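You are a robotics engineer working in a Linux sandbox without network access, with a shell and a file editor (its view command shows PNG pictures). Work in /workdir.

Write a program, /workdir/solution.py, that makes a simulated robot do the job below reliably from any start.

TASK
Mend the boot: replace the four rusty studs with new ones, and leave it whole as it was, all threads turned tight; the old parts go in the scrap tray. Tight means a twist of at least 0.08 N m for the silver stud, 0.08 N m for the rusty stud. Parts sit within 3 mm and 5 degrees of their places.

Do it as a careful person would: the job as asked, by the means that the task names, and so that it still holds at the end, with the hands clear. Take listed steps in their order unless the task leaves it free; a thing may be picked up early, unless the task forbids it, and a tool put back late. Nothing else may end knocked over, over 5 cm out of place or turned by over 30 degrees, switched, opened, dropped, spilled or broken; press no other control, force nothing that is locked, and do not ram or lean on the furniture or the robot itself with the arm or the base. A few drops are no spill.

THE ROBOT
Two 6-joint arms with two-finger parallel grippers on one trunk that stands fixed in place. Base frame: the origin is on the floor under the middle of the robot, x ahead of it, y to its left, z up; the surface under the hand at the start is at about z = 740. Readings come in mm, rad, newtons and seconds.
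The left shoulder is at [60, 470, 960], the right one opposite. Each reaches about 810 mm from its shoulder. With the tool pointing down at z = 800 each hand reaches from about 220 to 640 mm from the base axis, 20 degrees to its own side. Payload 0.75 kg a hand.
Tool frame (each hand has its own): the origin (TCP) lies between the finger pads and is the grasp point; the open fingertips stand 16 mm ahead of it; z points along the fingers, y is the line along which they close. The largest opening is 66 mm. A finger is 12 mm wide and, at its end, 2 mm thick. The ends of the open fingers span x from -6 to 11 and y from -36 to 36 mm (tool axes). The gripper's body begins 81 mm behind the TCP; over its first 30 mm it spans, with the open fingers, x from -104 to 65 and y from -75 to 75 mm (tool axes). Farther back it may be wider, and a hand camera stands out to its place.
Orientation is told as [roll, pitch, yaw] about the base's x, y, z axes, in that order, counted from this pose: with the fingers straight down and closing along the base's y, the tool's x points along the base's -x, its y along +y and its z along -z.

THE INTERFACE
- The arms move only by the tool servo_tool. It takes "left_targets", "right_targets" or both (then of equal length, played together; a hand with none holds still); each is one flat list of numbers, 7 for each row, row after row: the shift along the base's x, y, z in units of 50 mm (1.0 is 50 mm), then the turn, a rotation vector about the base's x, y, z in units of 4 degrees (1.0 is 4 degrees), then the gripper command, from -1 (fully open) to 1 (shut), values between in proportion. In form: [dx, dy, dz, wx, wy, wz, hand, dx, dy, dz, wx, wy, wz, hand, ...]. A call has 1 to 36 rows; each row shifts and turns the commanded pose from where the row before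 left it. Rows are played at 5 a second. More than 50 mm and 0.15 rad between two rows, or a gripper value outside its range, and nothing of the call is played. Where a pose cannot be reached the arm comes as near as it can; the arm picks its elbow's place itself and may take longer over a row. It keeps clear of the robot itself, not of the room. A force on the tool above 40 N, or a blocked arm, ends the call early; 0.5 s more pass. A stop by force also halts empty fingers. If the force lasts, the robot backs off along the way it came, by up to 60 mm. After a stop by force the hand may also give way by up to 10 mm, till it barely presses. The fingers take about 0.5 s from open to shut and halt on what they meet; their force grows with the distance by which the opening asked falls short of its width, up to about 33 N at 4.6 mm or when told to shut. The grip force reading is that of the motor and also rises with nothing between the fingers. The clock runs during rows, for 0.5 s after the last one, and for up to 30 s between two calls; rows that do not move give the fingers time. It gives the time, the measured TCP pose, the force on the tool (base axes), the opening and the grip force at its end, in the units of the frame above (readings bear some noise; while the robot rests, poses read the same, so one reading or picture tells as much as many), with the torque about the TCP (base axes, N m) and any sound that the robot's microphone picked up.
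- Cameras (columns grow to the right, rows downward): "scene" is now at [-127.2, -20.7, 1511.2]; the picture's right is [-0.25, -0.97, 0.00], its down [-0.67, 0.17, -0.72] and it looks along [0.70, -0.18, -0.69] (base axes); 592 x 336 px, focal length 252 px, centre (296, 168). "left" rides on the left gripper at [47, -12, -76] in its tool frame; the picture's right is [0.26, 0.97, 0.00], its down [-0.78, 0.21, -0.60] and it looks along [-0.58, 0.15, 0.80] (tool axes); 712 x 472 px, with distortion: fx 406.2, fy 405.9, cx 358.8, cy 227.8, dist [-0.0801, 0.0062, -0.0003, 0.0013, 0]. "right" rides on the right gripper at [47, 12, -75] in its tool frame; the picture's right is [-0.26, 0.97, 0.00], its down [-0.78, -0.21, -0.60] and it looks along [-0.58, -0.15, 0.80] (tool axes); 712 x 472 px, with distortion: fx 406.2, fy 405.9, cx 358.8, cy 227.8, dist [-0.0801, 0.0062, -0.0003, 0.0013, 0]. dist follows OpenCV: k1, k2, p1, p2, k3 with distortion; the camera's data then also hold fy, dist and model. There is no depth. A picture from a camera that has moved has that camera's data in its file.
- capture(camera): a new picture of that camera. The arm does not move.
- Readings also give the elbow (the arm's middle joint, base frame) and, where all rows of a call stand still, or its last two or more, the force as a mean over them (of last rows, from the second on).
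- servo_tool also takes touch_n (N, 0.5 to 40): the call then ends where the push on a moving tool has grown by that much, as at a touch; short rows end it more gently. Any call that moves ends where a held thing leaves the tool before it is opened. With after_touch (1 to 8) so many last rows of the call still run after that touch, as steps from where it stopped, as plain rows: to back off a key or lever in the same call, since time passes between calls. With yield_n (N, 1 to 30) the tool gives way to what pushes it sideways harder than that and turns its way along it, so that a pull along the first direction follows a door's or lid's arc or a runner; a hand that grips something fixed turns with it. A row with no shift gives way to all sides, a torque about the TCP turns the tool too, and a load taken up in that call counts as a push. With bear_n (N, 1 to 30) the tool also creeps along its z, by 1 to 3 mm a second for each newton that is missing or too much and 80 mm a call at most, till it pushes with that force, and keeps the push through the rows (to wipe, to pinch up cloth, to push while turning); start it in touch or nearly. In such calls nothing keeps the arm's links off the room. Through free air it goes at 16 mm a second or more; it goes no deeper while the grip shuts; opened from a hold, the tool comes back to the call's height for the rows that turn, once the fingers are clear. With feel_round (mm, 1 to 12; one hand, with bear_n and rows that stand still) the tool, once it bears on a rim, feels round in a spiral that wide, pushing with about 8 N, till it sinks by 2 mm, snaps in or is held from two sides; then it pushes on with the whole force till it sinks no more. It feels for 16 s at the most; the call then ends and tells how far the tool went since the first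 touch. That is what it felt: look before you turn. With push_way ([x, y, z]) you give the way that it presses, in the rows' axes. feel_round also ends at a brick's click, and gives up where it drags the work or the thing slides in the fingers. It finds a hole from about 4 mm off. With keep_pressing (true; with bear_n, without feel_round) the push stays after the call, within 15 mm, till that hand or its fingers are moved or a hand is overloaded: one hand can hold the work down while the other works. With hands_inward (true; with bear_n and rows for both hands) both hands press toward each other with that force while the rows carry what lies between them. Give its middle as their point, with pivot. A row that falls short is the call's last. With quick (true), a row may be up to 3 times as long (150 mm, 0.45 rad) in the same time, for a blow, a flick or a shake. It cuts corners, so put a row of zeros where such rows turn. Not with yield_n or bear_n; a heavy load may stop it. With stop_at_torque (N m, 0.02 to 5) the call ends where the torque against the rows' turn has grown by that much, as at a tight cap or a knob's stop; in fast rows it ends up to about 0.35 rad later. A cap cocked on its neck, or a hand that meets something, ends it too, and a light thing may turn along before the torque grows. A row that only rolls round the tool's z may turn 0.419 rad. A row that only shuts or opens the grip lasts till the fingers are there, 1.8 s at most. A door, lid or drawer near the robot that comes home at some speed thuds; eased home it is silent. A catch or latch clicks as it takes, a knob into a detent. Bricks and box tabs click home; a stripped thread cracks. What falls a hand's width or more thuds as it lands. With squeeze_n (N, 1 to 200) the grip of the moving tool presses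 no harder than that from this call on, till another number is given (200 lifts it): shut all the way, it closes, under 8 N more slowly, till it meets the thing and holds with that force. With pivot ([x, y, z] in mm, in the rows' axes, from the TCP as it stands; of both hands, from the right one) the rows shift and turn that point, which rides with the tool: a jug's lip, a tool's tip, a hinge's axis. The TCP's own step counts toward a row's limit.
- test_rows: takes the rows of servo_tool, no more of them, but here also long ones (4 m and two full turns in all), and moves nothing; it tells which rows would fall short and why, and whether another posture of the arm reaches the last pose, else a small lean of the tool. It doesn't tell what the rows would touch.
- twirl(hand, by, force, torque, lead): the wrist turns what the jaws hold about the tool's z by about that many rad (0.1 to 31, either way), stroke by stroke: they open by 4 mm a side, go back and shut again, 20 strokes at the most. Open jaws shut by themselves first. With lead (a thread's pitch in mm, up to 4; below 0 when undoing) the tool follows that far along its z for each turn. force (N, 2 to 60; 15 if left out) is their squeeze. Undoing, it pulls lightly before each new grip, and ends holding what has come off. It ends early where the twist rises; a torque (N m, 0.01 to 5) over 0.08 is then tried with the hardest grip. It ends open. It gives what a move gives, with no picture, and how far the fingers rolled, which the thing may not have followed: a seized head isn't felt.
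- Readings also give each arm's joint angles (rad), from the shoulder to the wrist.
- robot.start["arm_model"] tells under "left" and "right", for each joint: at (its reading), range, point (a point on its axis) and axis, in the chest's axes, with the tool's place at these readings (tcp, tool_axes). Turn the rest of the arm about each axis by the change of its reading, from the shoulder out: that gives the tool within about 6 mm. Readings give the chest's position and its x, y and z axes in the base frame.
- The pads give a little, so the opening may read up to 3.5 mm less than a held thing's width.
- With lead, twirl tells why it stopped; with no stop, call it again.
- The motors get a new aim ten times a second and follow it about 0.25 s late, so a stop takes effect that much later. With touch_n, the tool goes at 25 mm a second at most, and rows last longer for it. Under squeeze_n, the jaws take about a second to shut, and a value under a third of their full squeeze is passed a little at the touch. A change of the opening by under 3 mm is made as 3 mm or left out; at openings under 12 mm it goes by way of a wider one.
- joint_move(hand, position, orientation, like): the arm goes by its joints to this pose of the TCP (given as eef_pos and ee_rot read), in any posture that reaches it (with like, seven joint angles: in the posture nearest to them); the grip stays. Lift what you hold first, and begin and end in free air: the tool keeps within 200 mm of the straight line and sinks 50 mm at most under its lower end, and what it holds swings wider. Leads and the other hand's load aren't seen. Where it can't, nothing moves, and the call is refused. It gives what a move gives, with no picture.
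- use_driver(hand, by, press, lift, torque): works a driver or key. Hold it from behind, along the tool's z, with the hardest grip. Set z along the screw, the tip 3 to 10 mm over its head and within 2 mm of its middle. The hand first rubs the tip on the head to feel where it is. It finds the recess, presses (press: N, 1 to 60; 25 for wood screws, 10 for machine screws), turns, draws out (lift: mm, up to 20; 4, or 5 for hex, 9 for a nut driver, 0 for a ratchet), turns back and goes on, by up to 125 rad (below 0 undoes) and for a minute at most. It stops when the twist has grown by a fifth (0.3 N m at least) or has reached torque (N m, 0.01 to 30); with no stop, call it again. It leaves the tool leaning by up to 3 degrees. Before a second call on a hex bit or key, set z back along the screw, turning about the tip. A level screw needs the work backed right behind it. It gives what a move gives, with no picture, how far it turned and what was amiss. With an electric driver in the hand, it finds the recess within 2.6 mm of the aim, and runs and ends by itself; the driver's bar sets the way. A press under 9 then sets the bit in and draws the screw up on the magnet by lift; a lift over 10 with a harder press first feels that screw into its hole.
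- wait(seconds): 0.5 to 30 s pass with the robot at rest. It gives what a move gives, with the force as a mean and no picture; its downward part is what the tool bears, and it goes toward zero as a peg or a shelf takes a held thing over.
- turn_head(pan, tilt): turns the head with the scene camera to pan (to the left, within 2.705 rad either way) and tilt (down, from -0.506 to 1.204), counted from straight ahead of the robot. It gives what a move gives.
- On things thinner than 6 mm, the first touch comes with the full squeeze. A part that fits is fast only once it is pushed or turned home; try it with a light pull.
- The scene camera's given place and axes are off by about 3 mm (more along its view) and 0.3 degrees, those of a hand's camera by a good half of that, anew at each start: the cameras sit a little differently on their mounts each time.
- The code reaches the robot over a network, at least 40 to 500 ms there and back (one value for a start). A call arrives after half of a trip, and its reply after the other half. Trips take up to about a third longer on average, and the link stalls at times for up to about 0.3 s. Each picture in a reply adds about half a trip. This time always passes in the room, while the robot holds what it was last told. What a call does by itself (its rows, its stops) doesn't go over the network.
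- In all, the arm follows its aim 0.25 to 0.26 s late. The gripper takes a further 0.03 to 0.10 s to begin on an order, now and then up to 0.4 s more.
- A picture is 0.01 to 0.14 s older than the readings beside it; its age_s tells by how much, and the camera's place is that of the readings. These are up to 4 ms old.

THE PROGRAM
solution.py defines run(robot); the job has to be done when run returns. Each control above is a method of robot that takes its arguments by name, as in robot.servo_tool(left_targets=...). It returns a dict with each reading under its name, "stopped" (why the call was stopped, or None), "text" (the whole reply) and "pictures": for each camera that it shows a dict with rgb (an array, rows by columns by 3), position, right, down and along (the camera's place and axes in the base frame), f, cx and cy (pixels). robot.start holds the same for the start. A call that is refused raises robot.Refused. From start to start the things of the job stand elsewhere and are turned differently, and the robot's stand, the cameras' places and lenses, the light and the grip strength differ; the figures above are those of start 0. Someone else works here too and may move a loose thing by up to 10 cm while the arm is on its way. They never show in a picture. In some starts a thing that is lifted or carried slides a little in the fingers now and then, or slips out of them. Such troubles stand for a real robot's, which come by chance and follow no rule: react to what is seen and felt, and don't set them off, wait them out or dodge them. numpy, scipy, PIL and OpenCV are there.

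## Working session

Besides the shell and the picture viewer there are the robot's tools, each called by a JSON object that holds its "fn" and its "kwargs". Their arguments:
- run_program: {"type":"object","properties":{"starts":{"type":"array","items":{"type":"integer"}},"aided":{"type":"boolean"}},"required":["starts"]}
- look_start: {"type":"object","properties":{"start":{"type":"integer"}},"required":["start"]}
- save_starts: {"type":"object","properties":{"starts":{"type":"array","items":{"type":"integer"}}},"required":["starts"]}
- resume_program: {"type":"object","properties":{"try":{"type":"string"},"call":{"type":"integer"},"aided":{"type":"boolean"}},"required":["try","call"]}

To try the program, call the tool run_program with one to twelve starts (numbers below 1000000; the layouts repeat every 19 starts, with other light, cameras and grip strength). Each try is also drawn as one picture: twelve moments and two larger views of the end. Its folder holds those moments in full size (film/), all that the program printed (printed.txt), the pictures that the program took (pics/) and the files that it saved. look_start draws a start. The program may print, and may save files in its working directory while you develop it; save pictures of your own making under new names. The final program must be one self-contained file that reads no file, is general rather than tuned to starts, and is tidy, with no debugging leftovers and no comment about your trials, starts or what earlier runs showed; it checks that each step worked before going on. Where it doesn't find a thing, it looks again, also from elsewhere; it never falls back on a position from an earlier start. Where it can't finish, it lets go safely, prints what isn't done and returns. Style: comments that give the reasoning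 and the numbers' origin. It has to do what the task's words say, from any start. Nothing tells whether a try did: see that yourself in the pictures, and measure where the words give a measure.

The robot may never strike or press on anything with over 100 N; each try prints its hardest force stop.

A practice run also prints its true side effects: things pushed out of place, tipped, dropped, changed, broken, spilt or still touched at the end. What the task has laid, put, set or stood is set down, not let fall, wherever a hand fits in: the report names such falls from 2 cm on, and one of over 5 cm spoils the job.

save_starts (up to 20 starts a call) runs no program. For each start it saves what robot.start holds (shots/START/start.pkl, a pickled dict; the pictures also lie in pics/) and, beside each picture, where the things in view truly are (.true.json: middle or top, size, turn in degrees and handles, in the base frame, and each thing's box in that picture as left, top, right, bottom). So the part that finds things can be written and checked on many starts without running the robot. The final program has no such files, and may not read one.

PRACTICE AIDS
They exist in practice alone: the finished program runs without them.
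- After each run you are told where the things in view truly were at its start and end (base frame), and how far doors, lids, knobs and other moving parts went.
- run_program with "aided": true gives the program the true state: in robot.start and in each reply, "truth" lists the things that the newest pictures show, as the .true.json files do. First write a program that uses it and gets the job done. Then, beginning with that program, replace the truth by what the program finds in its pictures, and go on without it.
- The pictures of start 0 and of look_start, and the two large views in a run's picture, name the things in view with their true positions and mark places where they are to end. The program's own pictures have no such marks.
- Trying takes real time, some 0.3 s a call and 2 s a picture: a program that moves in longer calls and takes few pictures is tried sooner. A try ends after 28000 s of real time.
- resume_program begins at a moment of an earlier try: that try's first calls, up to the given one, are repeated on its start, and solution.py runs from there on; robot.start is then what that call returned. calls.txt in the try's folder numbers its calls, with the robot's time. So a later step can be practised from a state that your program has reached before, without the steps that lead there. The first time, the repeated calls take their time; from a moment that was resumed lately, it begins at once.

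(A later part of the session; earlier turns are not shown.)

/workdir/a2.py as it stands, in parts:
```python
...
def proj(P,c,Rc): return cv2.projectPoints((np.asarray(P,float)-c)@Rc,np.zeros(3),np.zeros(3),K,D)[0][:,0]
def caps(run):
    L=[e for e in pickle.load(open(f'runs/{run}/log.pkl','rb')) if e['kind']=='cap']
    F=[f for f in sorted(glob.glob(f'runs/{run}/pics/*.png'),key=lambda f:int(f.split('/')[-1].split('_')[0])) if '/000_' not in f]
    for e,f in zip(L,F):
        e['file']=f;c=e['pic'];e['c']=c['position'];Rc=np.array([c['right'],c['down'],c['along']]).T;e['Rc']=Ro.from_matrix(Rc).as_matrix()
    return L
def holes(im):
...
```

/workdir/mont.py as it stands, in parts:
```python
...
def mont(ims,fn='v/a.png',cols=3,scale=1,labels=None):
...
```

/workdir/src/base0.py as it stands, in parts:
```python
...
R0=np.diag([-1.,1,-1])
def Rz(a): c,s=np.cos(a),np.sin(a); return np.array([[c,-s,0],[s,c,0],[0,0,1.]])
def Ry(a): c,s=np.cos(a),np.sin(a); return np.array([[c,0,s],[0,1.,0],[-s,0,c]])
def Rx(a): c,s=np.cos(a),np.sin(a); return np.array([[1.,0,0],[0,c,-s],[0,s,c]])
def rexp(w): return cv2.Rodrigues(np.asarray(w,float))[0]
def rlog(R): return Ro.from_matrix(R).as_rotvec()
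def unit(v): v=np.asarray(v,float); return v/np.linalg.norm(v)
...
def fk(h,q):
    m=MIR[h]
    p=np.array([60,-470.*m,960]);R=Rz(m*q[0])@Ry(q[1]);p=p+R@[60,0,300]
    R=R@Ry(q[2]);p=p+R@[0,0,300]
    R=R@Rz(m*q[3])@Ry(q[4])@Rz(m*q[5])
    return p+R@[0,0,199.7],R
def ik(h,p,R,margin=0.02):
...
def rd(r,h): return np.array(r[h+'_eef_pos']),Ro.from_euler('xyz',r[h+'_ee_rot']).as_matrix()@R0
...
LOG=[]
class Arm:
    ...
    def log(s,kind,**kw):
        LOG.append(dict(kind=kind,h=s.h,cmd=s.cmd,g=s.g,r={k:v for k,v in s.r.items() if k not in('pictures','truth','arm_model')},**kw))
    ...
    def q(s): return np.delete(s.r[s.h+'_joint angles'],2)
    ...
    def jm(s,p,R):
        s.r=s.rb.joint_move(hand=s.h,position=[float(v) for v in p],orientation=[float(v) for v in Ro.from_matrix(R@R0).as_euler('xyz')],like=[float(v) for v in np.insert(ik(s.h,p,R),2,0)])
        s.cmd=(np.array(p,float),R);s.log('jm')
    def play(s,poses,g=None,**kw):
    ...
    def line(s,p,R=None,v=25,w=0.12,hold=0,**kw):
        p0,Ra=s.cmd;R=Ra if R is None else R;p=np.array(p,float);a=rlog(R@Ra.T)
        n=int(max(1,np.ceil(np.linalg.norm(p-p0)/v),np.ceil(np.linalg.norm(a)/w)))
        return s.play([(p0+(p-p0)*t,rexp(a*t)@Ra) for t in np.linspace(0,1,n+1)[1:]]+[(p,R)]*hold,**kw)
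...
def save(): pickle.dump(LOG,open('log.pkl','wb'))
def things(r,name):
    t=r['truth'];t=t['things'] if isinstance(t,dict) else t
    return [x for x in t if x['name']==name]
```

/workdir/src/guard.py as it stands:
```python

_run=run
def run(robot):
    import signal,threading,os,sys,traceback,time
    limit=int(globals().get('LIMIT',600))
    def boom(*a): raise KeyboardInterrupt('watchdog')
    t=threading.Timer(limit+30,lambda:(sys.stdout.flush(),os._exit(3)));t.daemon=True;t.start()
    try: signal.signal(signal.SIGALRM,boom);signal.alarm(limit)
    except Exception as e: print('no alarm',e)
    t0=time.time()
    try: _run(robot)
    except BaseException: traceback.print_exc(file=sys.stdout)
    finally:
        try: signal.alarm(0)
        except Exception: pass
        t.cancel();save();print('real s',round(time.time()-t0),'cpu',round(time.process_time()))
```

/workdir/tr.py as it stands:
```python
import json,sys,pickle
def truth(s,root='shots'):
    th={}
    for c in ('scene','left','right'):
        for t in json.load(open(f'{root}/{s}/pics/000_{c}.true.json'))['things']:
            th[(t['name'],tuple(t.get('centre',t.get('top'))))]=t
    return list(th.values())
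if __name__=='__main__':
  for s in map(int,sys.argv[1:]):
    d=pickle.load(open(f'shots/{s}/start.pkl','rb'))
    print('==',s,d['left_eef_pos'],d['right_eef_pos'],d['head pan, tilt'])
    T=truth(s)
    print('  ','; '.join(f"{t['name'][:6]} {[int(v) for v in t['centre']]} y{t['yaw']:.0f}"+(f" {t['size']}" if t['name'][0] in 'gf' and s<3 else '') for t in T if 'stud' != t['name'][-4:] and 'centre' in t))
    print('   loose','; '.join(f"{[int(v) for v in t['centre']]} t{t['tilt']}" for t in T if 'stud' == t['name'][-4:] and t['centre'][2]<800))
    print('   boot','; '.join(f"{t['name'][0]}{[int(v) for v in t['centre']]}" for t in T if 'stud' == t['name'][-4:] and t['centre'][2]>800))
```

View /workdir/v/a.png

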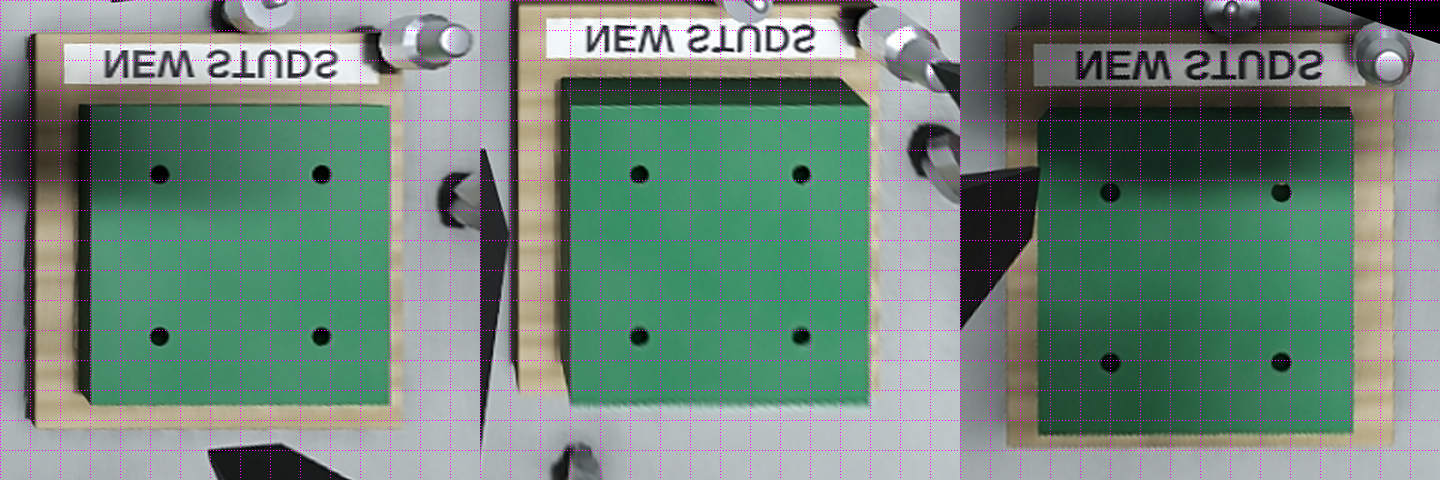

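```bash
cd /workdir; cat > a3.py <<'E'
from a2 import *
data=pickle.load(open('holes.pkl','rb'))
def hp(e): return np.array([[-27,-22,9],[27,-22,9],[27,32,9],[-27,32,9]])@Rz(np.radians(e['B']['yaw'])).T+e['B']['centre']
def grav(q):
    # lever arms (m) of the hand about each joint
    out=[]
    z=lambda q:(fk('left',q)[0]-fk('left',q)[1][:,2]*120)[2]
    for i in range(6):
        d=np.zeros(6);d[i]=1e-4;out.append(-(z(q+d)-z(q))/.1)
    return np.array(out)
for s in (2,8):
  E=[e for e in data if e['s']==s]
  for e in E:
    p,R=rd(e['r'],'left');e['q']=ik('left',p,R,-.1);e['cp']=R.T@(e['c']-p);e['cR']=R.T@e['Rc'];e['G']=grav(e['q'])
  cp=np.mean([e['cp'] for e in E],0);cR=Ro.from_matrix([e['cR'] for e in E]).mean().as_matrix()
  print('cam',cp,np.std([e['cp'] for e in E],0),rlog(cR).round(4).tolist(),np.std([rlog(e['cR']@cR.T)*1e3 for e in E],0))
  for src in('reading','campose'):
    if src=='campose':
      for e in E: R=e['Rc']@cR.T;e['q']=ik('left',e['c']-R@cp,R,-.1)
    for name,sg in (('offs',[.1]*6+[1e-4]*3+[1e-7]*3+[1e-7]*6+[1e-4]*3),('+cam',[.1]*6+[2]*3+[.004]*3+[1e-7]*6+[1e-4]*3),('+sag',[.1]*6+[2]*3+[.004]*3+[.1]*6+[1e-4]*3),('+base',[.1]*6+[2]*3+[.004]*3+[1e-7]*6+[20]*3),('all',[.1]*6+[2]*3+[.004]*3+[.1]*6+[20]*3)):
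        sg=np.array(sg)
        def res(y):
            x=y*sg;o=[]
            for e in E:
                p,R=fk('left',e['q']+x[:6]+x[12:18]*e['G']);p=p+x[18:21]
                o.append((proj(hp(e),p+R@(cp+x[6:9]),R@rexp(x[9:12])@cR)-e['H']).ravel())
            return np.r_[np.concatenate(o),y*.7]
        r=least_squares(res,np.zeros(21));x=r.x*sg
        print(s,src,name,'rms px %.2f'%np.sqrt(np.mean(r.fun[:-21]**2)),np.degrees(x[:6]),x[6:9],np.degrees(x[9:12]),x[12:18],x[18:])
E
python3 a3.py
```

```text
cam [ 47.26 -11.98 -74.59] [0.22 0.2  0.39] [-0.5431, -0.4186, 1.2639] [1.3  1.27 1.72]
2 reading offs rms px 2.16 [ 1.31 -1.13  1.49 -1.31 -3.43  0.29] [-0.  0. -0.] [-0. -0. -0.] [ 0.  0. -0.  0. -0.  0.] [-0.  0.  0.]
2 reading +cam rms px 1.82 [ 1.3  -0.33  0.83 -1.34 -3.15  0.08] [ 3.37  1.27 -2.47] [ 0.34 -0.93 -0.02] [ 0.  0. -0. -0. -0. -0.] [-0.  0.  0.]
2 reading +sag rms px 0.94 [ 1.54 -1.67  0.91 -1.96 -3.7   0.72] [-0.3   1.54 -6.92] [ 0.69  0.04 -0.02] [-0.    0.05  0.03 -0.01 -0.2   0.  ] [-0.  0.  0.]
2 reading +base rms px 0.29 [ 0.67 -0.14  0.13 -1.84 -3.81 -0.2 ] [-1.28 -0.2   0.3 ] [-0.13  0.15  0.01] [-0.  0. -0.  0. -0. -0.] [-13.02  -0.88   0.38]
2 reading all rms px 0.27 [ 0.67 -0.06  0.16 -1.84 -3.82 -0.2 ] [-1.18 -0.13  0.86] [-0.12  0.13  0.  ] [ 0.   -0.    0.    0.04 -0.02  0.  ] [-12.81  -1.11   1.28]
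2 campose offs rms px 2.32 [ 1.27 -0.97  1.27 -1.27 -3.29  0.27] [-0.  0. -0.] [-0. -0. -0.] [ 0.  0.  0.  0. -0. -0.] [-0.  0.  0.]
2 campose +cam rms px 1.92 [ 1.25  0.01  0.44 -1.3  -2.93  0.02] [ 3.89  1.42 -3.97] [ 0.42 -0.96 -0.03] [-0.  0.  0. -0. -0.  0.] [-0.  0.  0.]
2 campose +sag rms px 1.06 [ 1.51 -1.   -0.03 -1.96 -3.51  0.64] [ 0.66  1.91 -8.15] [ 0.83 -0.13 -0.02] [ 0.    0.03  0.07  0.01 -0.24  0.  ] [-0.  0.  0.]
2 campose +base rms px 0.43 [ 0.52 -0.01 -0.24 -1.82 -3.6  -0.38] [-1.   -0.08 -0.8 ] [-0.09  0.16  0.  ] [ 0.  0. -0.  0.  0. -0.] [-14.33  -1.34  -1.33]
2 campose all rms px 0.38 [ 0.48  0.93 -0.92 -1.82 -3.68 -0.41] [-0.25  0.07  0.63] [-0.07 -0.04  0.  ] [-0.   -0.02  0.04  0.07 -0.03 -0.  ] [-14.26  -1.85   2.69]
cam [ 47.3  -12.   -74.69] [0.29 0.32 0.33] [-0.5447, -0.4184, 1.2653] [1.85 1.76 1.92]
8 reading offs rms px 1.12 [-1.21 -0.57  0.2   2.58  1.17  0.75] [-0.  0. -0.] [-0. -0. -0.] [-0. -0.  0.  0.  0.  0.] [ 0. -0. -0.]
8 reading +cam rms px 0.83 [-1.15 -0.62  0.27  2.5   1.12  0.41] [-1.87  0.7   2.  ] [-0.14  0.16 -0.  ] [-0.  0. -0. -0.  0.  0.] [ 0. -0. -0.]
8 reading +sag rms px 0.70 [-1.22 -0.42  0.38  2.6   1.22  0.29] [-1.17  0.54  3.33] [-0.17 -0.01 -0.  ] [-0.   -0.01 -0.01  0.05  0.09 -0.  ] [ 0. -0. -0.]
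8 reading +base rms px 0.60 [-0.86 -0.23  0.15  2.61  1.45  0.63] [-0.66  0.46 -0.49] [-0.03 -0.07 -0.  ] [-0.  0. -0.  0.  0. -0.] [4.79 1.06 1.01]
8 reading all rms px 0.60 [-0.85 -0.34  0.2   2.6   1.45  0.64] [-0.7   0.45 -0.5 ] [-0.04 -0.06 -0.  ] [-0.    0.    0.    0.01 -0.01 -0.  ] [4.94 0.93 0.84]
8 campose offs rms px 1.12 [-1.22 -0.54  0.16  2.7   1.18  0.83] [-0.  0. -0.] [-0. -0. -0.] [-0. -0.  0. -0.  0.  0.] [ 0. -0. -0.]
8 campose +cam rms px 0.70 [-1.15 -0.59  0.22  2.6   1.12  0.31] [-1.57  1.4   2.08] [-0.04  0.08 -0.01] [-0. -0.  0.  0.  0. -0.] [ 0. -0. -0.]
8 campose +sag rms px 0.43 [-1.24 -0.12  0.12  2.73  1.27  0.15] [-0.53  1.24  3.42] [-0.07 -0.18 -0.01] [-0.   -0.01 -0.01  0.05  0.1   0.  ] [ 0. -0. -0.]
8 campose +base rms px 0.32 [-0.93 -0.33  0.13  2.73  1.49  0.46] [-0.3   1.15 -0.32] [ 0.04 -0.17 -0.01] [-0.  0.  0.  0. -0.  0.] [ 4.29  0.58 -0.33]
8 campose all rms px 0.31 [-0.9   0.13 -0.11  2.74  1.43  0.48] [-0.06  1.17  0.61] [ 0.06 -0.23 -0.01] [ 0.   -0.01  0.01  0.03  0.03 -0.  ] [4.37 1.06 2.02]
```

```bash
cd /workdir
cat > a4.py <<'E'
from a2 import *
C=[]
for s in (2,8,6):
  for e in caps(f'007_start{s}'):
    im=cv2.imread(e['file'])
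    for t in truth(s):
        if not t['name'].endswith('stud'): continue
        v=(t['centre']-e['c'])@e['Rc']
        if v[2]<40 or abs(v[0]/v[2])>.7 or abs(v[1]/v[2])>.5: continue
        for u in e['truth'] or []:
            if u.get('centre')==t['centre'] and 'box' in u:
                b=u['box'];w=b[2]-b[0]
                if min(b[0],b[1],712-b[2],472-b[3])>5:
                    C.append((t['name'],t['tilt'],t['centre'][2]>800,w,cv2.resize(cv2.getRectSubPix(im,(int(w*1.6),)*2,((b[0]+b[2])/2,(b[1]+b[3])/2)),(200,200),interpolation=cv2.INTER_CUBIC)))
o=[];l=[]
for k in sorted({c[:3] for c in C}):
    for c in sorted([c for c in C if c[:3]==k],key=lambda c:-c[3])[:4]: o.append(c[4]);l.append(f'{k[1]} {c[3]}px')
mont(o,cols=8,labels=l)
E
python3 a4.py
```

```text
Traceback (most recent call last):
  File "/workdir/a4.py", line 18, in <module>
    mont(o,cols=8,labels=l)
    ~~~~^^^^^^^^^^^^^^^^^^^
  File "/workdir/mont.py", line 5, in mont
    H=max(i.shape[0] for i in ims);W=max(i.shape[1] for i in ims);cols=min(cols,len(ims))
ValueError: max() iterable argument is empty
```

View /workdir/v/a.png

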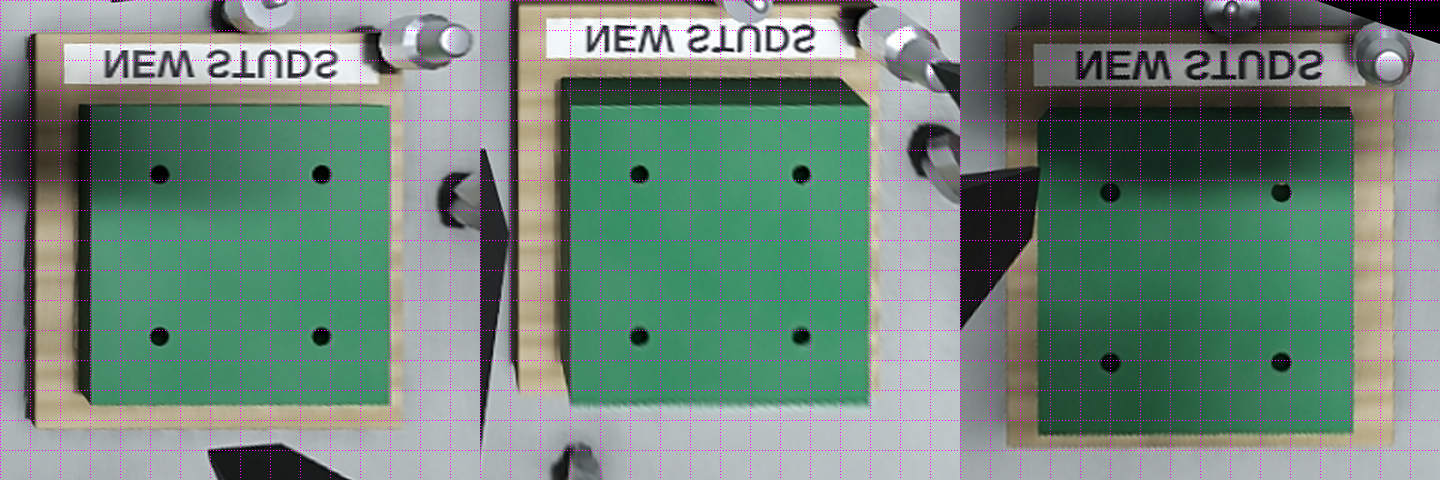

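```bash
cd /workdir; python3 -c "
import pickle
L=pickle.load(open('runs/007_start2/log.pkl','rb'))
e=[e for e in L if e['kind']=='cap'][2];print(e['keys'],str(e['truth'])[:700])"
```

```text
['stopped', 'text', 'taken', 'truth', 'pictures'] [{'name': 'football boot', 'centre': [493.0, -245.0, 803.0], 'size': [257.0, 150.0, 127.0], 'yaw': -151.0, 'tilt': 0, 'foot_top_z': [740.0, 867.0]}, {'name': 'silver stud', 'centre': [469.0, 101.0, 758.0], 'size': [18.0, 18.0, 20.0], 'yaw': -170.0, 'tilt': 0, 'foot_top_z': [748.0, 768.0]}, {'name': 'silver stud', 'centre': [456.0, 149.0, 751.0], 'size': [18.0, 18.0, 20.0], 'yaw': 76.0, 'tilt': 172, 'foot_top_z': [739.0, 763.0]}, {'name': 'silver stud', 'centre': [463.0, -230.0, 871.0], 'size': [18.0, 18.0, 20.0], 'yaw': -151.0, 'tilt': 0, 'foot_top_z': [861.0, 881.0]}, {'name': 'silver stud', 'centre': [647.0, 200.0, 750.0], 'size': [18.0, 18.0, 20.0], 'yaw': 123.0, 'tilt': 121, 'foot_top_z'
```

```bash
cd /workdir; cat > a4.py <<'E'
from a2 import *
CAL={2:([0.67,-0.14,0.13,-1.84,-3.81,-0.2],[-1.28,-0.2,0.3],[-0.13,0.15,0.01],[-13.02,-0.88,0.38]),8:([-0.93,-0.33,0.13,2.73,1.49,0.46],[-0.3,1.15,-0.32],[0.04,-0.17,-0.01],[4.29,0.58,-0.33])}
def camof(e,s):
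    a=CAL[s];p,R=fk('left',ik('left',*rd(e['r'],'left'),-.1)+np.radians(a[0]))
    return p+a[3]+R@(np.array([47.28,-12,-74.65])+a[1]),R@rexp(np.radians(a[2]))@rexp([-0.5435,-0.4185,1.2645])
if __name__=='__main__':
  C=[]
  for s in (2,8):
   for e in caps(f'007_start{s}'):
    if e['h']!='left': continue
    im=cv2.imread(e['file']);c,Rc=camof(e,s)
    for t in truth(s):
        if not t['name'].endswith('stud') or t['centre'][2]>800: continue
        v=(t['centre']-c)@Rc
        if v[2]<40 or abs(v[0]/v[2])>.7 or abs(v[1]/v[2])>.48: continue
        u=proj([t['centre']],c,Rc)[0];w=406*34/v[2];cr=cv2.getRectSubPix(im,(int(w),)*2,tuple(u))
        if (cr.max(2)<30).mean()<.1: C.append((t['tilt'],w,cv2.resize(cr,(200,200),interpolation=cv2.INTER_CUBIC)))
  o=[];l=[]
  for k in sorted({c[0] for c in C}):
    for c in sorted([c for c in C if c[0]==k],key=lambda c:-c[1])[:7 if k in(90,121) else 5]: o.append(c[2]);l.append(f'{k} {c[1]:.0f}px')
  mont(o,cols=8,labels=l)
E
python3 a4.py
```

```text
(no output)
```

View /workdir/v/a.png

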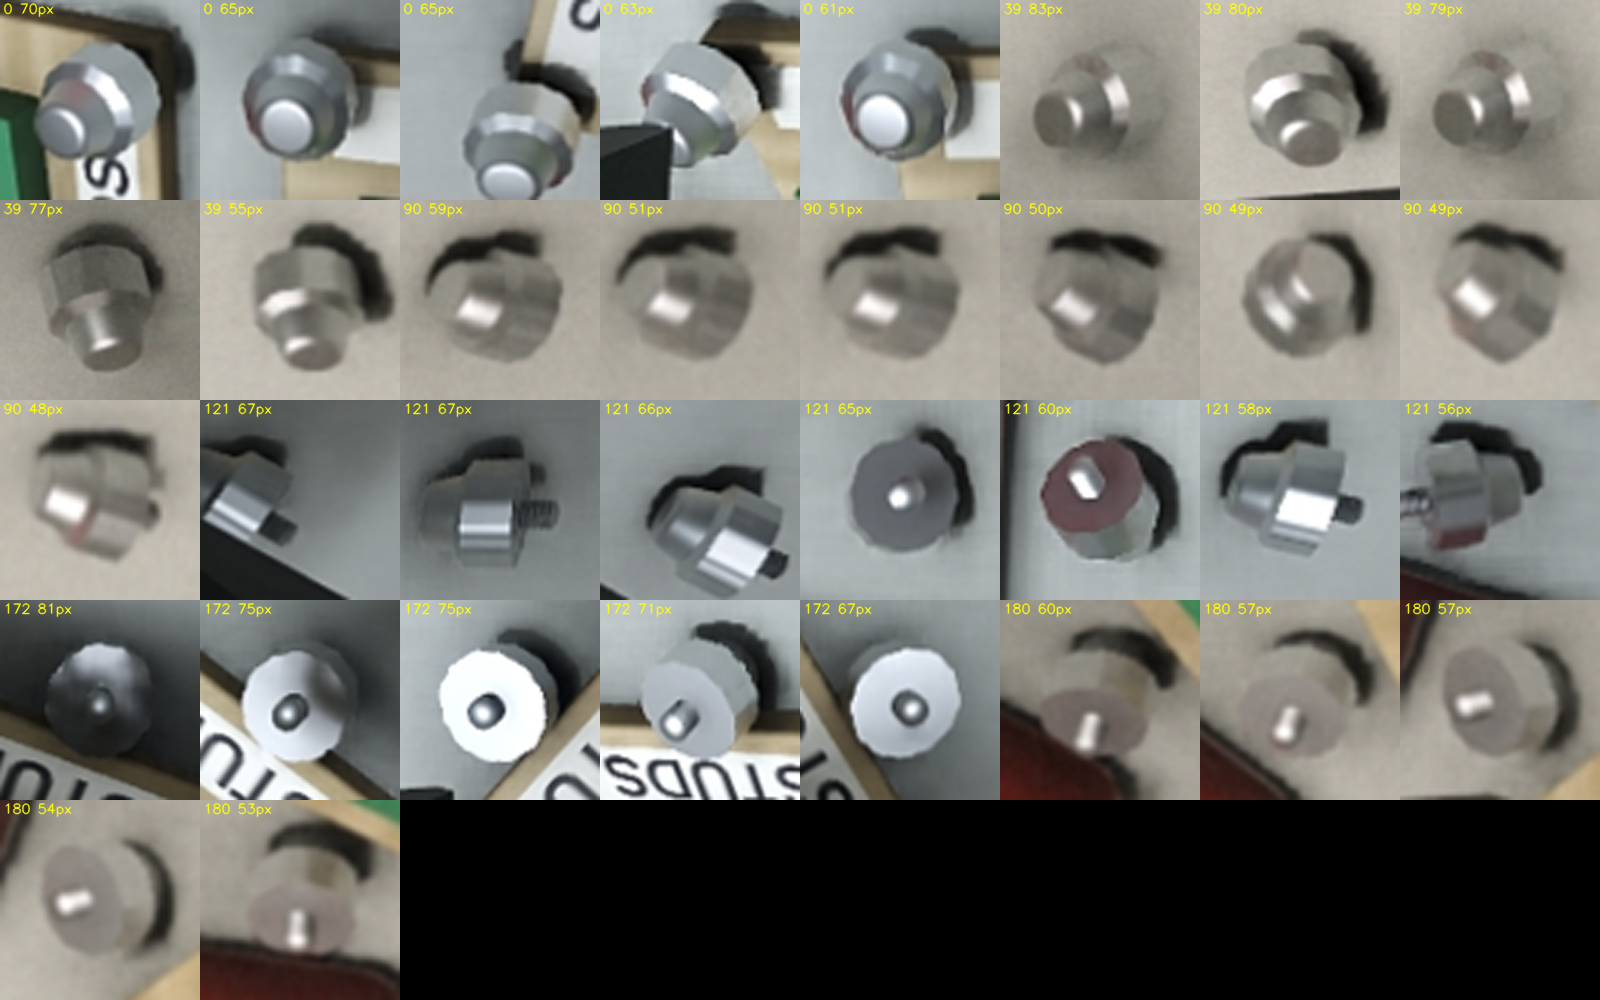

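```bash
cd /workdir; cat > src/vis0.py <<'E'
class Shape:
    N=96
    def __init__(self,profile,faint=()):
        prof=np.array(profile,float);self.profile=prof
        self.points,self.tangents,self.length=[],[],[]
        for theta in np.radians(np.arange(0,181,3.)):
            eye=np.array([np.sin(theta),0,np.cos(theta)]);P,T=[],[]
            for k,(r,h) in enumerate(prof):
                a=np.linspace(0,2*np.pi,int(12*r),endpoint=False)
                P.append(np.c_[r*np.cos(a),r*np.sin(a),0*a+h]);T.append(np.c_[-np.sin(a),np.cos(a),0*a]*r*a[1]*(.5 if k in faint else 1))
            for (r0,h0),(r1,h1) in zip(prof,prof[1:]):
                c=(r1-r0)*eye[2]/((h1-h0)*eye[0]+1e-9)
                if abs(c)<1 and h1>h0:
                    for s in(-1,1):
                        d=np.array([c,s*np.sqrt(1-c*c),0]);a,b=d*r0+[0,0,h0],d*r1+[0,0,h1]
                        t=(np.arange(12)[:,None]+.5)/12;P.append(a+t*(b-a));T.append(0*t+(b-a)/12)
            P,T=np.concatenate(P),np.concatenate(T)
            ray=P[:,None]+np.arange(.5,24,.75)[:,None]*eye
            hid=(np.hypot(ray[...,0],ray[...,1])<np.interp(ray[...,2],prof[:,1]+np.linspace(.01,-.01,len(prof))*0+np.arange(len(prof))*1e-6,prof[:,0],0,0)-.03).any(1)
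            w=np.cumsum(np.linalg.norm(np.cross(T,eye),axis=1)*~hid)
            i=np.searchsorted(w,(np.arange(self.N)+.5)/self.N*w[-1])
            self.points.append(P[i]);self.tangents.append(T[i]/np.linalg.norm(T[i],axis=1)[:,None]);self.length.append(w[-1])
        self.points,self.tangents,self.length=(np.array(v,np.float32) for v in(self.points,self.tangents,self.length))

def project(P,c,Rc,f=(406.2,405.9),cc=(358.8,227.8),D=(-0.0801,0.0062,-0.0003,0.0013)):
    v=(np.asarray(P,float)-c)@Rc;z=np.maximum(v[...,2],1);x,y=v[...,0]/z,v[...,1]/z;r=np.minimum(x*x+y*y,4);k=1+D[0]*r+D[1]*r*r
    return np.stack([(x*k+2*D[2]*x*y+D[3]*(r+2*x*x))*f[0]+cc[0],(y*k+D[2]*(r+2*y*y)+2*D[3]*x*y)*f[1]+cc[1]],-1)

class Patch:
    S=4;H=22
    def __init__(s,rgb,free,c,Rc,at,eps=.012):
        s.c=c;z=unit(at-c);x=unit(np.cross(Rc[:,1],z));s.R=np.c_[x,np.cross(z,x),z];s.d=np.linalg.norm(at-c);s.m=s.S*s.H
        g=(np.arange(2*s.m+1)-s.m)/s.S;X,Y=np.meshgrid(g,g)
        uv=project(at+X[...,None]*s.R[:,0]+Y[...,None]*s.R[:,1],c,Rc).astype(np.float32)
        s.rgb=cv2.remap(rgb,uv,None,cv2.INTER_CUBIC,borderMode=cv2.BORDER_REPLICATE)
        s.free=cv2.remap(free,uv,None,cv2.INTER_NEAREST).astype(np.float32)
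        L=np.log(s.rgb.astype(np.float32)+25);px=s.d/406*s.S;s.F=[]
        B=cv2.GaussianBlur(L,(0,0),max(.7*px,.9))
        gx,gy=(cv2.Scharr(B,-1,*o,scale=px/32) for o in((1,0),(0,1)))
        E=(gx*gx+gy*gy).mean(2);F=np.dstack([(gx*gx-gy*gy).mean(2),(2*gx*gy).mean(2)])
        F=F/(np.sqrt(E+eps**2)*np.sqrt(cv2.GaussianBlur(E,(0,0),2.0*max(px,1.3))+eps**2))[...,None]*s.free[...,None]
        s.F=[F,cv2.GaussianBlur(F,(0,0),.55*s.S)]
    def edges(s,shape,P,A):
        P=((P-s.c)@s.R).astype(np.float32);A=(A@s.R).astype(np.float32)
        eye=-P/np.linalg.norm(P,axis=1)[:,None];c=np.clip((eye*A).sum(1),-1,1);i=np.rint(np.degrees(np.arccos(c))/3).astype(int)
        y=np.cross(A,eye)+np.float32(1e-7);y/=np.linalg.norm(y,axis=1)[:,None];M=np.stack([np.cross(y,A),y,A],1)
        X=shape.points[i]@M+P[:,None];T=shape.tangents[i]@M
        u=X[...,:2]/X[...,2:];t=T[...,:2]-u*T[...,2:]
        return u*np.float32(s.d*s.S)+np.float32(s.m),t,shape.length[i]
    def score(s,shape,P,A,level=0):
        u,t,L=s.edges(shape,P,A);F=cv2.remap(s.F[level],u,None,cv2.INTER_LINEAR);tx,ty=t[...,0],t[...,1]
        return ((F[...,0]*(ty*ty-tx*tx)-F[...,1]*2*tx*ty)/(tx*tx+ty*ty+1e-6)).mean(1)*np.sqrt(L/110)
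    def draw(s,shape,p,a):
        im=s.rgb.copy();im[s.free==0]//=2
        for u in s.edges(shape,p[None],a[None])[0][0]:
            x,y=np.rint(u).astype(int)
            if 0<=x<len(im) and 0<=y<len(im): im[y,x]=(0,255,0)
        return im

def climb(score,x,spread,rounds=7,n=150,seed=0):
    rng=np.random.default_rng(seed);x=np.array(x,float);C=np.diag(np.square(spread))
    for _ in range(rounds):
        X=x+rng.standard_normal((n,len(x)))@np.linalg.cholesky(C+1e-12*np.eye(len(x))).T
        best=X[np.argsort(-score(X))[:n//8]];d=best-x;C=.25*C+.75*d.T@d/len(d);x=best.mean(0)
    return x,score(x[None])[0]
def axis_of(t,az): return np.stack([np.sin(t)*np.cos(az),np.sin(t)*np.sin(az),np.cos(t)+0*az],-1)
def refine(patches,shape,p,a,sp=.7,sa=.08,level=0,**kw):
    e1=unit(np.cross(a,[.3,.5,.7]));e2=np.cross(a,e1)
    def pa(X):
        A=a+X[:,3:4]*e1+X[:,4:5]*e2;return p+X[:,:3],A/np.linalg.norm(A,axis=1)[:,None]
    x,sc=climb(lambda X:np.mean([q.score(shape,*pa(X),level) for q in patches],0),np.zeros(5),[sp]*3+[sa]*2,**kw)
    P,A=pa(x[None]);return P[0],A[0],sc
E
cat > a5.py <<'E'
from a4 import *
exec(open('src/vis0.py').read())
def mk(v): return Shape([(v[0],v[1]),(v[0],v[2]),(v[3],v[2]),(v[3],v[4]),(v[5],v[6]),(v[7],v[8])],faint=(1,4))
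v=np.array([2.5,-10,-4,9.15,4,6.8,5.5,4.7,11.]);sh=mk(v)
def freemask(im):
    d=cv2.morphologyEx((cv2.blur(im,(3,3)).max(2)<42).astype(np.uint8),cv2.MORPH_OPEN,np.ones((13,13)));return 1-cv2.dilate(d,np.ones((11,11)))
S=[]
for s in(2,8):
  E=[e for e in caps(f'007_start{s}') if e['h']=='left']
  for e in E: e['im']=cv2.imread(e['file']);e['free']=freemask(e['im'])
  for t in truth(s):
    if not t['name'].endswith('stud') or t['centre'][2]>800: continue
    at=np.array(t['centre']);P=[Patch(e['im'],e['free'],*camof(e,s),at) for e in E]
    P=sorted([q for q in P if q.free[40:-40,40:-40].mean()>.98],key=lambda q:q.d)[:10]
    A=axis_of(np.radians(t['tilt']),np.arange(0,6.28,.1));sc=sum(q.score(sh,at+0*A,A,1) for q in P)
    p,a,sc=refine(P,sh,at,A[sc.argmax()],level=1);S.append([P,p,a,t])
for it in range(4):
    for k in S: k[1],k[2],sc=refine(k[0],sh,k[1],k[2],.4,.04)
    tot=lambda sh:np.mean([q.score(sh,k[1][None],k[2][None])[0] for k in S for q in k[0]])
    for j in range(len(v)):
        d=np.array([-.6,-.3,-.1,0,.1,.3,.6]);v[j]+=d[np.argmax([tot(mk(v+np.eye(9)[j]*x)) for x in d])]
    sh=mk(v);print(v,tot(sh))
o=[]
for P,p,a,t in S:
    print(t['tilt'],np.degrees(np.arccos(a[2])).round(1),p-t['centre'],'along',((p-t['centre'])@a).round(2),np.array([q.score(sh,p[None],a[None])[0] for q in P]));o+=[q.draw(sh,p,a) for q in P[:4]]
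mont(o,cols=8)
E
time timeout 500 python3 a5.py
```

```text
[ 2.5  -9.4  -4.    9.15  4.    6.9   5.5   4.8  11.6 ] 0.7818014
[ 2.5  -9.4  -4.    9.15  4.    6.9   5.5   4.8  11.6 ] 0.7985308
[ 2.5  -9.4  -4.    9.15  4.    6.9   5.5   4.8  11.6 ] 0.79849154
[ 2.5  -9.4  -4.    9.15  4.    6.9   5.5   4.8  11.6 ] 0.7984879
0 1.4 [ 0.25  0.1  -0.08] along -0.08 [0.96 1.01 1.28 0.94 0.04 1.29 1.21 1.11 0.88 1.21]
172 171.6 [ 0.1  -0.11 -0.07] along 0.08 [0.79 1.27 0.99 1.3  1.38 1.15 1.21 1.2  0.25 0.65]
121 123.0 [-0.02  0.08  0.35] along -0.17 [0.42 0.13 0.87 0.87 0.84 0.72 0.76 0.77 0.68 0.65]
121 119.7 [ 0.3  -0.13 -0.4 ] along 0.39 [ 0.7   1.14  1.26  0.08  0.95 -0.04 -0.01  1.01  1.14  1.12]
90 90.1 [ 0.45 -0.11 -0.1 ] along -0.37 [0.65 0.74 0.73 0.8  0.66 0.89 0.75 0.74 0.87 0.63]
90 91.5 [-0.34 -0.6   0.63] along 0.25 [0.53 0.85 0.72 0.78 0.58 0.92 0.94 0.77 0.74 0.75]
180 179.3 [ 0.29 -0.54 -0.  ] along 0.01 [0.74 0.78 0.65 0.94 0.6  0.97 0.56 0.84 0.38 0.7 ]
39 40.2 [-0.66 -0.15 -0.51] along -0.79 [0.51 1.03 0.81 0.69 0.98 0.48 0.63]
real	0m33.385s
user	0m33.001s
sys	0m0.400s
```

View /workdir/v/a.png

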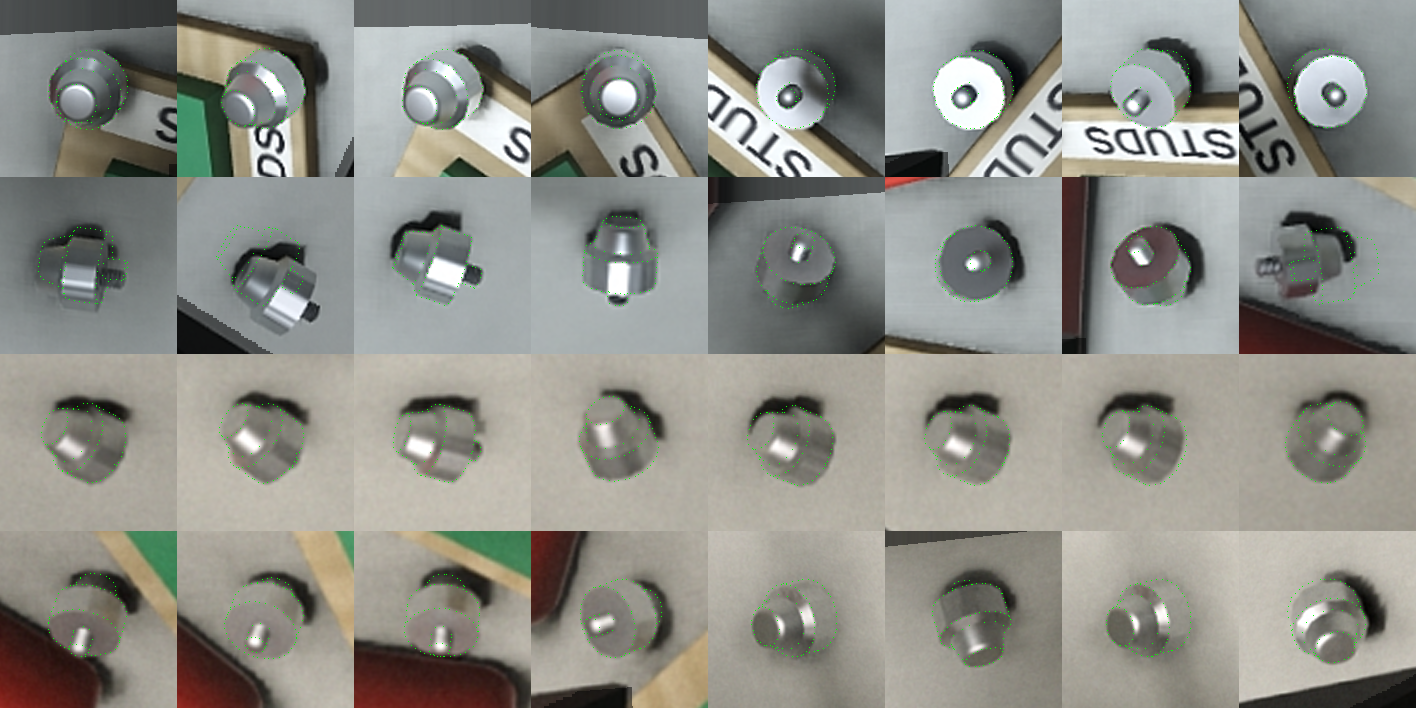

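```bash
cd /workdir; cat > a6.py <<'E'
from a4 import *
for s in(2,8):
  B=[t for t in truth(s) if t['name'].startswith('green')][0]
  HP=np.array([[-27,-22,9],[27,-22,9],[27,32,9],[-27,32,9]])@Rz(np.radians(B['yaw'])).T+B['centre']
  for e in caps(f'007_start{s}'):
    if e['h']!='left': continue
    H=holes(cv2.imread(e['file']));u=proj(HP,*camof(e,s));p,R=rd(e['r'],'left');q=ik('left',p,R,-.1)
    d=np.array([h-u[np.linalg.norm(u-h,axis=1).argmin()] for h in H])
    print(s,e['file'][-12:-9],q,len(H),d.mean(0),'z in arm frame',R[:,2]@Rz(-q[0]),'x',(R[:,0]@Rz(-q[0]))[:2],'moved',np.linalg.norm(R.T@(e['c']-p)-[47.28,-12,-74.65]).round(1))
E
python3 a6.py
```

```text
2 003 [ 0.46  0.49  1.52  0.04  1.01 -1.23] 4 [ 0.04 -0.09] z in arm frame [ 0.13 -0.03 -0.99] x [-0.35  0.93] moved 0.3
2 006 [ 0.48  0.26  2.12  0.77  0.39 -0.58] 4 [0.02 0.22] z in arm frame [ 0.44 -0.26 -0.86] x [-0.9  -0.14] moved 0.2
2 008 [0.66 0.57 1.38 0.03 1.07 0.74] 4 [-0.36 -0.47] z in arm frame [ 0.12 -0.02 -0.99] x [-0.72 -0.69] moved 0.2
2 018 [0.67 0.59 1.38 0.02 1.06 0.75] 4 [-0.04 -0.18] z in arm frame [ 0.11 -0.02 -0.99] x [-0.72 -0.69] moved 0.1
2 021 [ 1.06  0.66  1.48 -0.92  0.94  2.8 ] 4 [-0.27 -0.18] z in arm frame [ 0.23  0.64 -0.73] x [ 0.68 -0.64] moved 0.1
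2 023 [ 0.63  0.61  1.48 -0.06  0.94  0.06] 4 [0.25 0.14] z in arm frame [ 0.12  0.05 -0.99] x [-0.99 -0.02] moved 0.3
2 026 [ 0.57  0.66  1.22  0.01  1.31 -0.43] 4 [0.2  0.57] z in arm frame [-0.04 -0.01 -1.  ] x [-0.91  0.42] moved 0.2
2 028 [ 0.52  1.04  0.52  0.03  1.82 -0.83] 3 [-17.46   1.42] z in arm frame [-0.24 -0.03 -0.97] x [-0.66  0.74] moved 0.9
2 030 [ 0.51  0.66  1.3   0.02  1.19 -0.94] 3 [ 8.19 13.92] z in arm frame [-0.01 -0.02 -1.  ] x [-0.6  0.8] moved 2.7
2 033 [0.6  0.16 2.03 0.15 0.6  0.03] 4 [0.05 0.21] z in arm frame [ 0.35 -0.08 -0.93] x [-0.93 -0.15] moved 0.2
2 043 [0.6  0.14 2.05 0.15 0.58 0.05] 4 [ 0.05 -0.07] z in arm frame [ 0.36 -0.08 -0.93] x [-0.92 -0.18] moved 0.3
2 045 [ 0.47  0.94  0.62 -0.    1.73 -1.43] 3 [-0.54  4.03] z in arm frame [-0.15  0.   -0.99] x [-0.13  0.99] moved 0.8
2 048 [0.73 0.44 1.4  0.   1.21 0.77] 4 [ 0.15 -0.1 ] z in arm frame [ 0.09 -0.   -1.  ] x [-0.72 -0.69] moved 0.4
2 050 [ 0.73  0.44  1.32 -0.01  1.37  0.52] 4 [-0.12  0.42] z in arm frame [ 0.02  0.01 -1.  ] x [-0.87 -0.49] moved 0.8
2 053 [ 0.7   0.48  1.42 -0.02  1.13  0.57] 4 [0.13 0.43] z in arm frame [ 0.1   0.02 -0.99] x [-0.84 -0.53] moved 1.3
2 056 [ 0.37  1.02  0.58  0.23  1.51 -2.79] 3 [6.98 7.62] z in arm frame [ 0.03 -0.23 -0.97] x [0.94 0.35] moved 0.5
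2 059 [ 0.81  0.51  1.27 -0.07  1.23  1.27] 4 [0.24 0.5 ] z in arm frame [ 0.13  0.07 -0.99] x [-0.3  -0.95] moved 0.6
2 069 [ 0.81  0.5   1.26 -0.09  1.21  1.29] 4 [-0.07  0.1 ] z in arm frame [ 0.17  0.08 -0.98] x [-0.29 -0.95] moved 0.5
2 071 [0.63 0.5  1.36 0.08 1.24 0.34] 4 [0.12 0.09] z in arm frame [ 0.03 -0.07 -1.  ] x [-0.93 -0.35] moved 0.3
2 074 [0.65 0.75 1.1  0.   1.32 0.56] 4 [-0.26 -0.01] z in arm frame [-0.03 -0.   -1.  ] x [-0.85 -0.53] moved 0.5
2 076 [0.68 0.35 1.84 0.06 0.54 0.92] 4 [0.09 0.74] z in arm frame [ 0.4  -0.03 -0.92] x [-0.53 -0.82] moved 0.8
2 078 [ 0.71  0.79  0.92 -0.02  1.38  1.39] 4 [-0.34 -0.26] z in arm frame [ 0.05  0.02 -1.  ] x [-0.18 -0.98] moved 0.2
2 081 [ 0.8   0.9   0.89 -0.37  1.26  2.5 ] 4 [0.21 0.51] z in arm frame [ 0.1   0.35 -0.93] x [ 0.74 -0.65] moved 0.4
8 003 [ 0.53  0.55  1.36  0.04  1.08 -1.22] 4 [-0.12  1.6 ] z in arm frame [ 0.15 -0.04 -0.99] x [-0.35  0.93] moved 0.9
8 006 [ 0.56  0.33  2.01  0.7   0.42 -0.5 ] 4 [-0.2  -0.81] z in arm frame [ 0.44 -0.26 -0.86] x [-0.9  -0.15] moved 0.5
8 008 [0.73 0.67 1.21 0.03 1.14 0.74] 4 [-1.24 -2.13] z in arm frame [ 0.13 -0.03 -0.99] x [-0.73 -0.68] moved 0.5
8 018 [0.74 0.69 1.21 0.02 1.14 0.75] 4 [-0.81 -1.31] z in arm frame [ 0.11 -0.01 -0.99] x [-0.72 -0.69] moved 0.4
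8 021 [ 1.1   0.75  1.31 -0.87  0.97  2.7 ] 4 [ 1.19 -0.97] z in arm frame [ 0.25  0.63 -0.73] x [ 0.66 -0.67] moved 0.2
8 023 [ 0.7   0.7   1.32 -0.06  1.01  0.05] 4 [ 0.34 -0.17] z in arm frame [ 0.11  0.05 -0.99] x [-0.99 -0.02] moved 0.5
8 026 [ 0.63  0.78  1.01  0.01  1.4  -0.43] 4 [-0.52  0.22] z in arm frame [-0.05 -0.01 -1.  ] x [-0.91  0.42] moved 0.2
8 028 [ 0.62  0.74  1.14  0.    1.25 -0.68] 4 [ 0.04 -0.3 ] z in arm frame [ 0. -0. -1.] x [-0.78  0.62] moved 0.3
8 030 [ 0.33  0.44  1.61  0.43  1.05 -1.1 ] 4 [0.84 0.71] z in arm frame [ 0.08 -0.36 -0.93] x [-0.61  0.72] moved 1.1
8 032 [ 0.54  0.45  1.47  0.01  1.07 -1.11] 4 [-1.84  0.9 ] z in arm frame [ 0.16 -0.01 -0.99] x [-0.44  0.9 ] moved 0.7
8 043 [ 0.54  0.46  1.45 -0.01  1.09 -1.11] 4 [-0.45  0.47] z in arm frame [ 0.13  0.01 -0.99] x [-0.43  0.9 ] moved 0.3
8 045 [ 0.57  0.21  2.05  0.76  0.48 -0.06] 4 [-0.59 -0.67] z in arm frame [ 0.47 -0.32 -0.82] x [-0.79 -0.57] moved 0.4
8 048 [0.8  0.51 1.25 0.01 1.27 0.76] 4 [-0.21 -1.67] z in arm frame [ 0.11 -0.01 -0.99] x [-0.72 -0.69] moved 0.7
8 050 [ 0.79  0.54  1.15 -0.01  1.43  0.51] 3 [-1.2  -0.71] z in arm frame [ 0.02  0.01 -1.  ] x [-0.87 -0.49] moved 0.2
8 052 [ 0.77  0.59  1.25 -0.02  1.21  0.56] 4 [-0.71 -0.83] z in arm frame [ 0.1   0.02 -0.99] x [-0.84 -0.53] moved 0.1
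8 054 [ 0.91  0.45  1.62 -0.39  0.98  0.39] 4 [-1.5  -0.24] z in arm frame [ 0.12  0.31 -0.94] x [-0.97 -0.15] moved 1.0
8 057 [ 0.79  0.43  1.7  -0.06  0.52  1.51] 4 [ 0.33 -0.19] z in arm frame [ 0.47  0.03 -0.88] x [-0.09 -0.99] moved 0.4
8 067 [ 0.8   0.41  1.7  -0.06  0.5   1.51] 4 [ 0.3  -0.75] z in arm frame [ 0.51  0.03 -0.86] x [-0.08 -0.99] moved 0.2
8 070 [ 0.69  0.82  0.97 -0.    1.37  0.1 ] 4 [-0.13 -0.44] z in arm frame [-0.02  0.   -1.  ] x [-0.99 -0.1 ] moved 0.3
8 072 [ 0.79  0.46  1.67 -0.08  0.6   1.19] 4 [-0.09  0.2 ] z in arm frame [ 0.4   0.05 -0.92] x [-0.38 -0.9 ] moved 0.9
8 075 [ 0.77  0.81  0.87 -0.17  1.59 -0.16] 4 [-1.31 -0.6 ] z in arm frame [-0.12  0.17 -0.98] x [-0.98  0.16] moved 0.3
8 077 [ 0.77  0.96  0.61 -0.02  1.54  1.38] 4 [ 0.75 -1.52] z in arm frame [ 0.05  0.02 -1.  ] x [-0.19 -0.98] moved 0.4
8 080 [ 0.86  1.08  0.54 -0.36  1.41  2.42] 4 [ 0.83 -1.28] z in arm frame [ 0.1   0.35 -0.93] x [ 0.73 -0.66] moved 0.2
```

```bash
cd /workdir; python3 - <<'E'
s=open('src/guard.py').read()
s=s.replace("    t0=time.time()\n","    t0=time.time();out=sys.stdout;sys.stdout=open('out.txt','w',buffering=1)\n").replace("except BaseException: traceback.print_exc(file=sys.stdout)","except BaseException: traceback.print_exc(file=sys.stdout);print(traceback.format_exc()[-500:],file=out)").replace("t.cancel();save();","t.cancel();save();sys.stdout=out;")
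open('src/guard.py','w').write(s)
E
cat > src/e2.py <<'E'
def run(robot):
    h='left';A=Arm(robot,h);c=np.array(things(robot.start,'green stud block')[0]['centre'])+[5,0,9]
    cp=np.array([47.3,-12,-74.6]);cz=np.array([-.58,.15,.8])
    A.jm(A.pose[0],R0);az=np.arctan2(c[1]-470,c[0]-60)
    def pose(tilt,side,roll,d=190):
        R=Rz(az)@Rx(side)@Ry(-tilt)@R0@Rz(roll);return c-R@(cp+cz*d),R
    def slow(p,R):
        q=ik(h,p,R)
        if q is None: return False
        q0=ik(h,*A.cmd,margin=-.01);n=int(np.abs(q-q0).max()/.07)+3
        A.play([fk(h,q0+(q-q0)*t*t*(3-2*t)) for t in np.linspace(0,1,n+1)[1:]]+[(p,R)]*2);return True
    def cap(t): A.cap();LOG[-1]['tag']=t
    p,R=pose(0,0,0,215);slow(p,R);cap('slow')
    for nm,d in(('in',[-60,0,0]),('out',[60,0,0]),('l',[0,60,0]),('r',[0,-60,0])):
        slow(p+Rz(az)@d,R);A.line(p,v=31);cap('fast from '+nm);cap('again');A.r=robot.wait(seconds=1);cap('wait')
    for roll in(0,-1.4,1.):
        for tilt,side in((.3,0),(.1,0),(0,0),(-.1,0),(-.2,0),(-.35,0),(-.5,0),(-.2,0),(0,0),(0,.3),(0,0),(0,-.3),(0,0)):
            p,R=pose(tilt,side,roll,240 if tilt>.2 else 215)
            if p[2]>815 and slow(p,R): cap(f'{tilt} {side} {roll}')
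E
cat src/base0.py src/e2.py src/guard.py > solution.py
cat > a7.py <<'E'
from a4 import *
import sys
s=2
B=[t for t in truth(s) if t['name'].startswith('green')][0]
HP=np.array([[-27,-22,9],[27,-22,9],[27,32,9],[-27,32,9]])@Rz(np.radians(B['yaw'])).T+B['centre']
cp=np.array([47.28,-12,-74.65]);cR=rexp([-0.5435,-0.4185,1.2645]);a=CAL[s]
def cam(q):
    p,R=fk('left',q+np.radians(a[0]));return p+a[3]+R@(cp+a[1]),R@rexp(np.radians(a[2]))@cR
for e in caps(sys.argv[1]):
    H=holes(cv2.imread(e['file']));R=e['Rc']@cR.T;q=ik('left',e['c']-R@cp,R,-.1);u=proj(HP,*cam(q))
    if len(H)<2: continue
    i=[np.linalg.norm(u-h,axis=1).argmin() for h in H]
    r=least_squares(lambda x:np.r_[(proj(HP[i],*cam(q+np.radians(x)))-H).ravel(),x*.4],np.zeros(6))
    print(e['tag'].ljust(14),len(H),(H-u[i]).mean(0).round(1),r.x.round(1),'mv',np.linalg.norm(e['c']-R@cp-rd(e['r'],'left')[0]).round(1))
E
```

```text
(no output)
```

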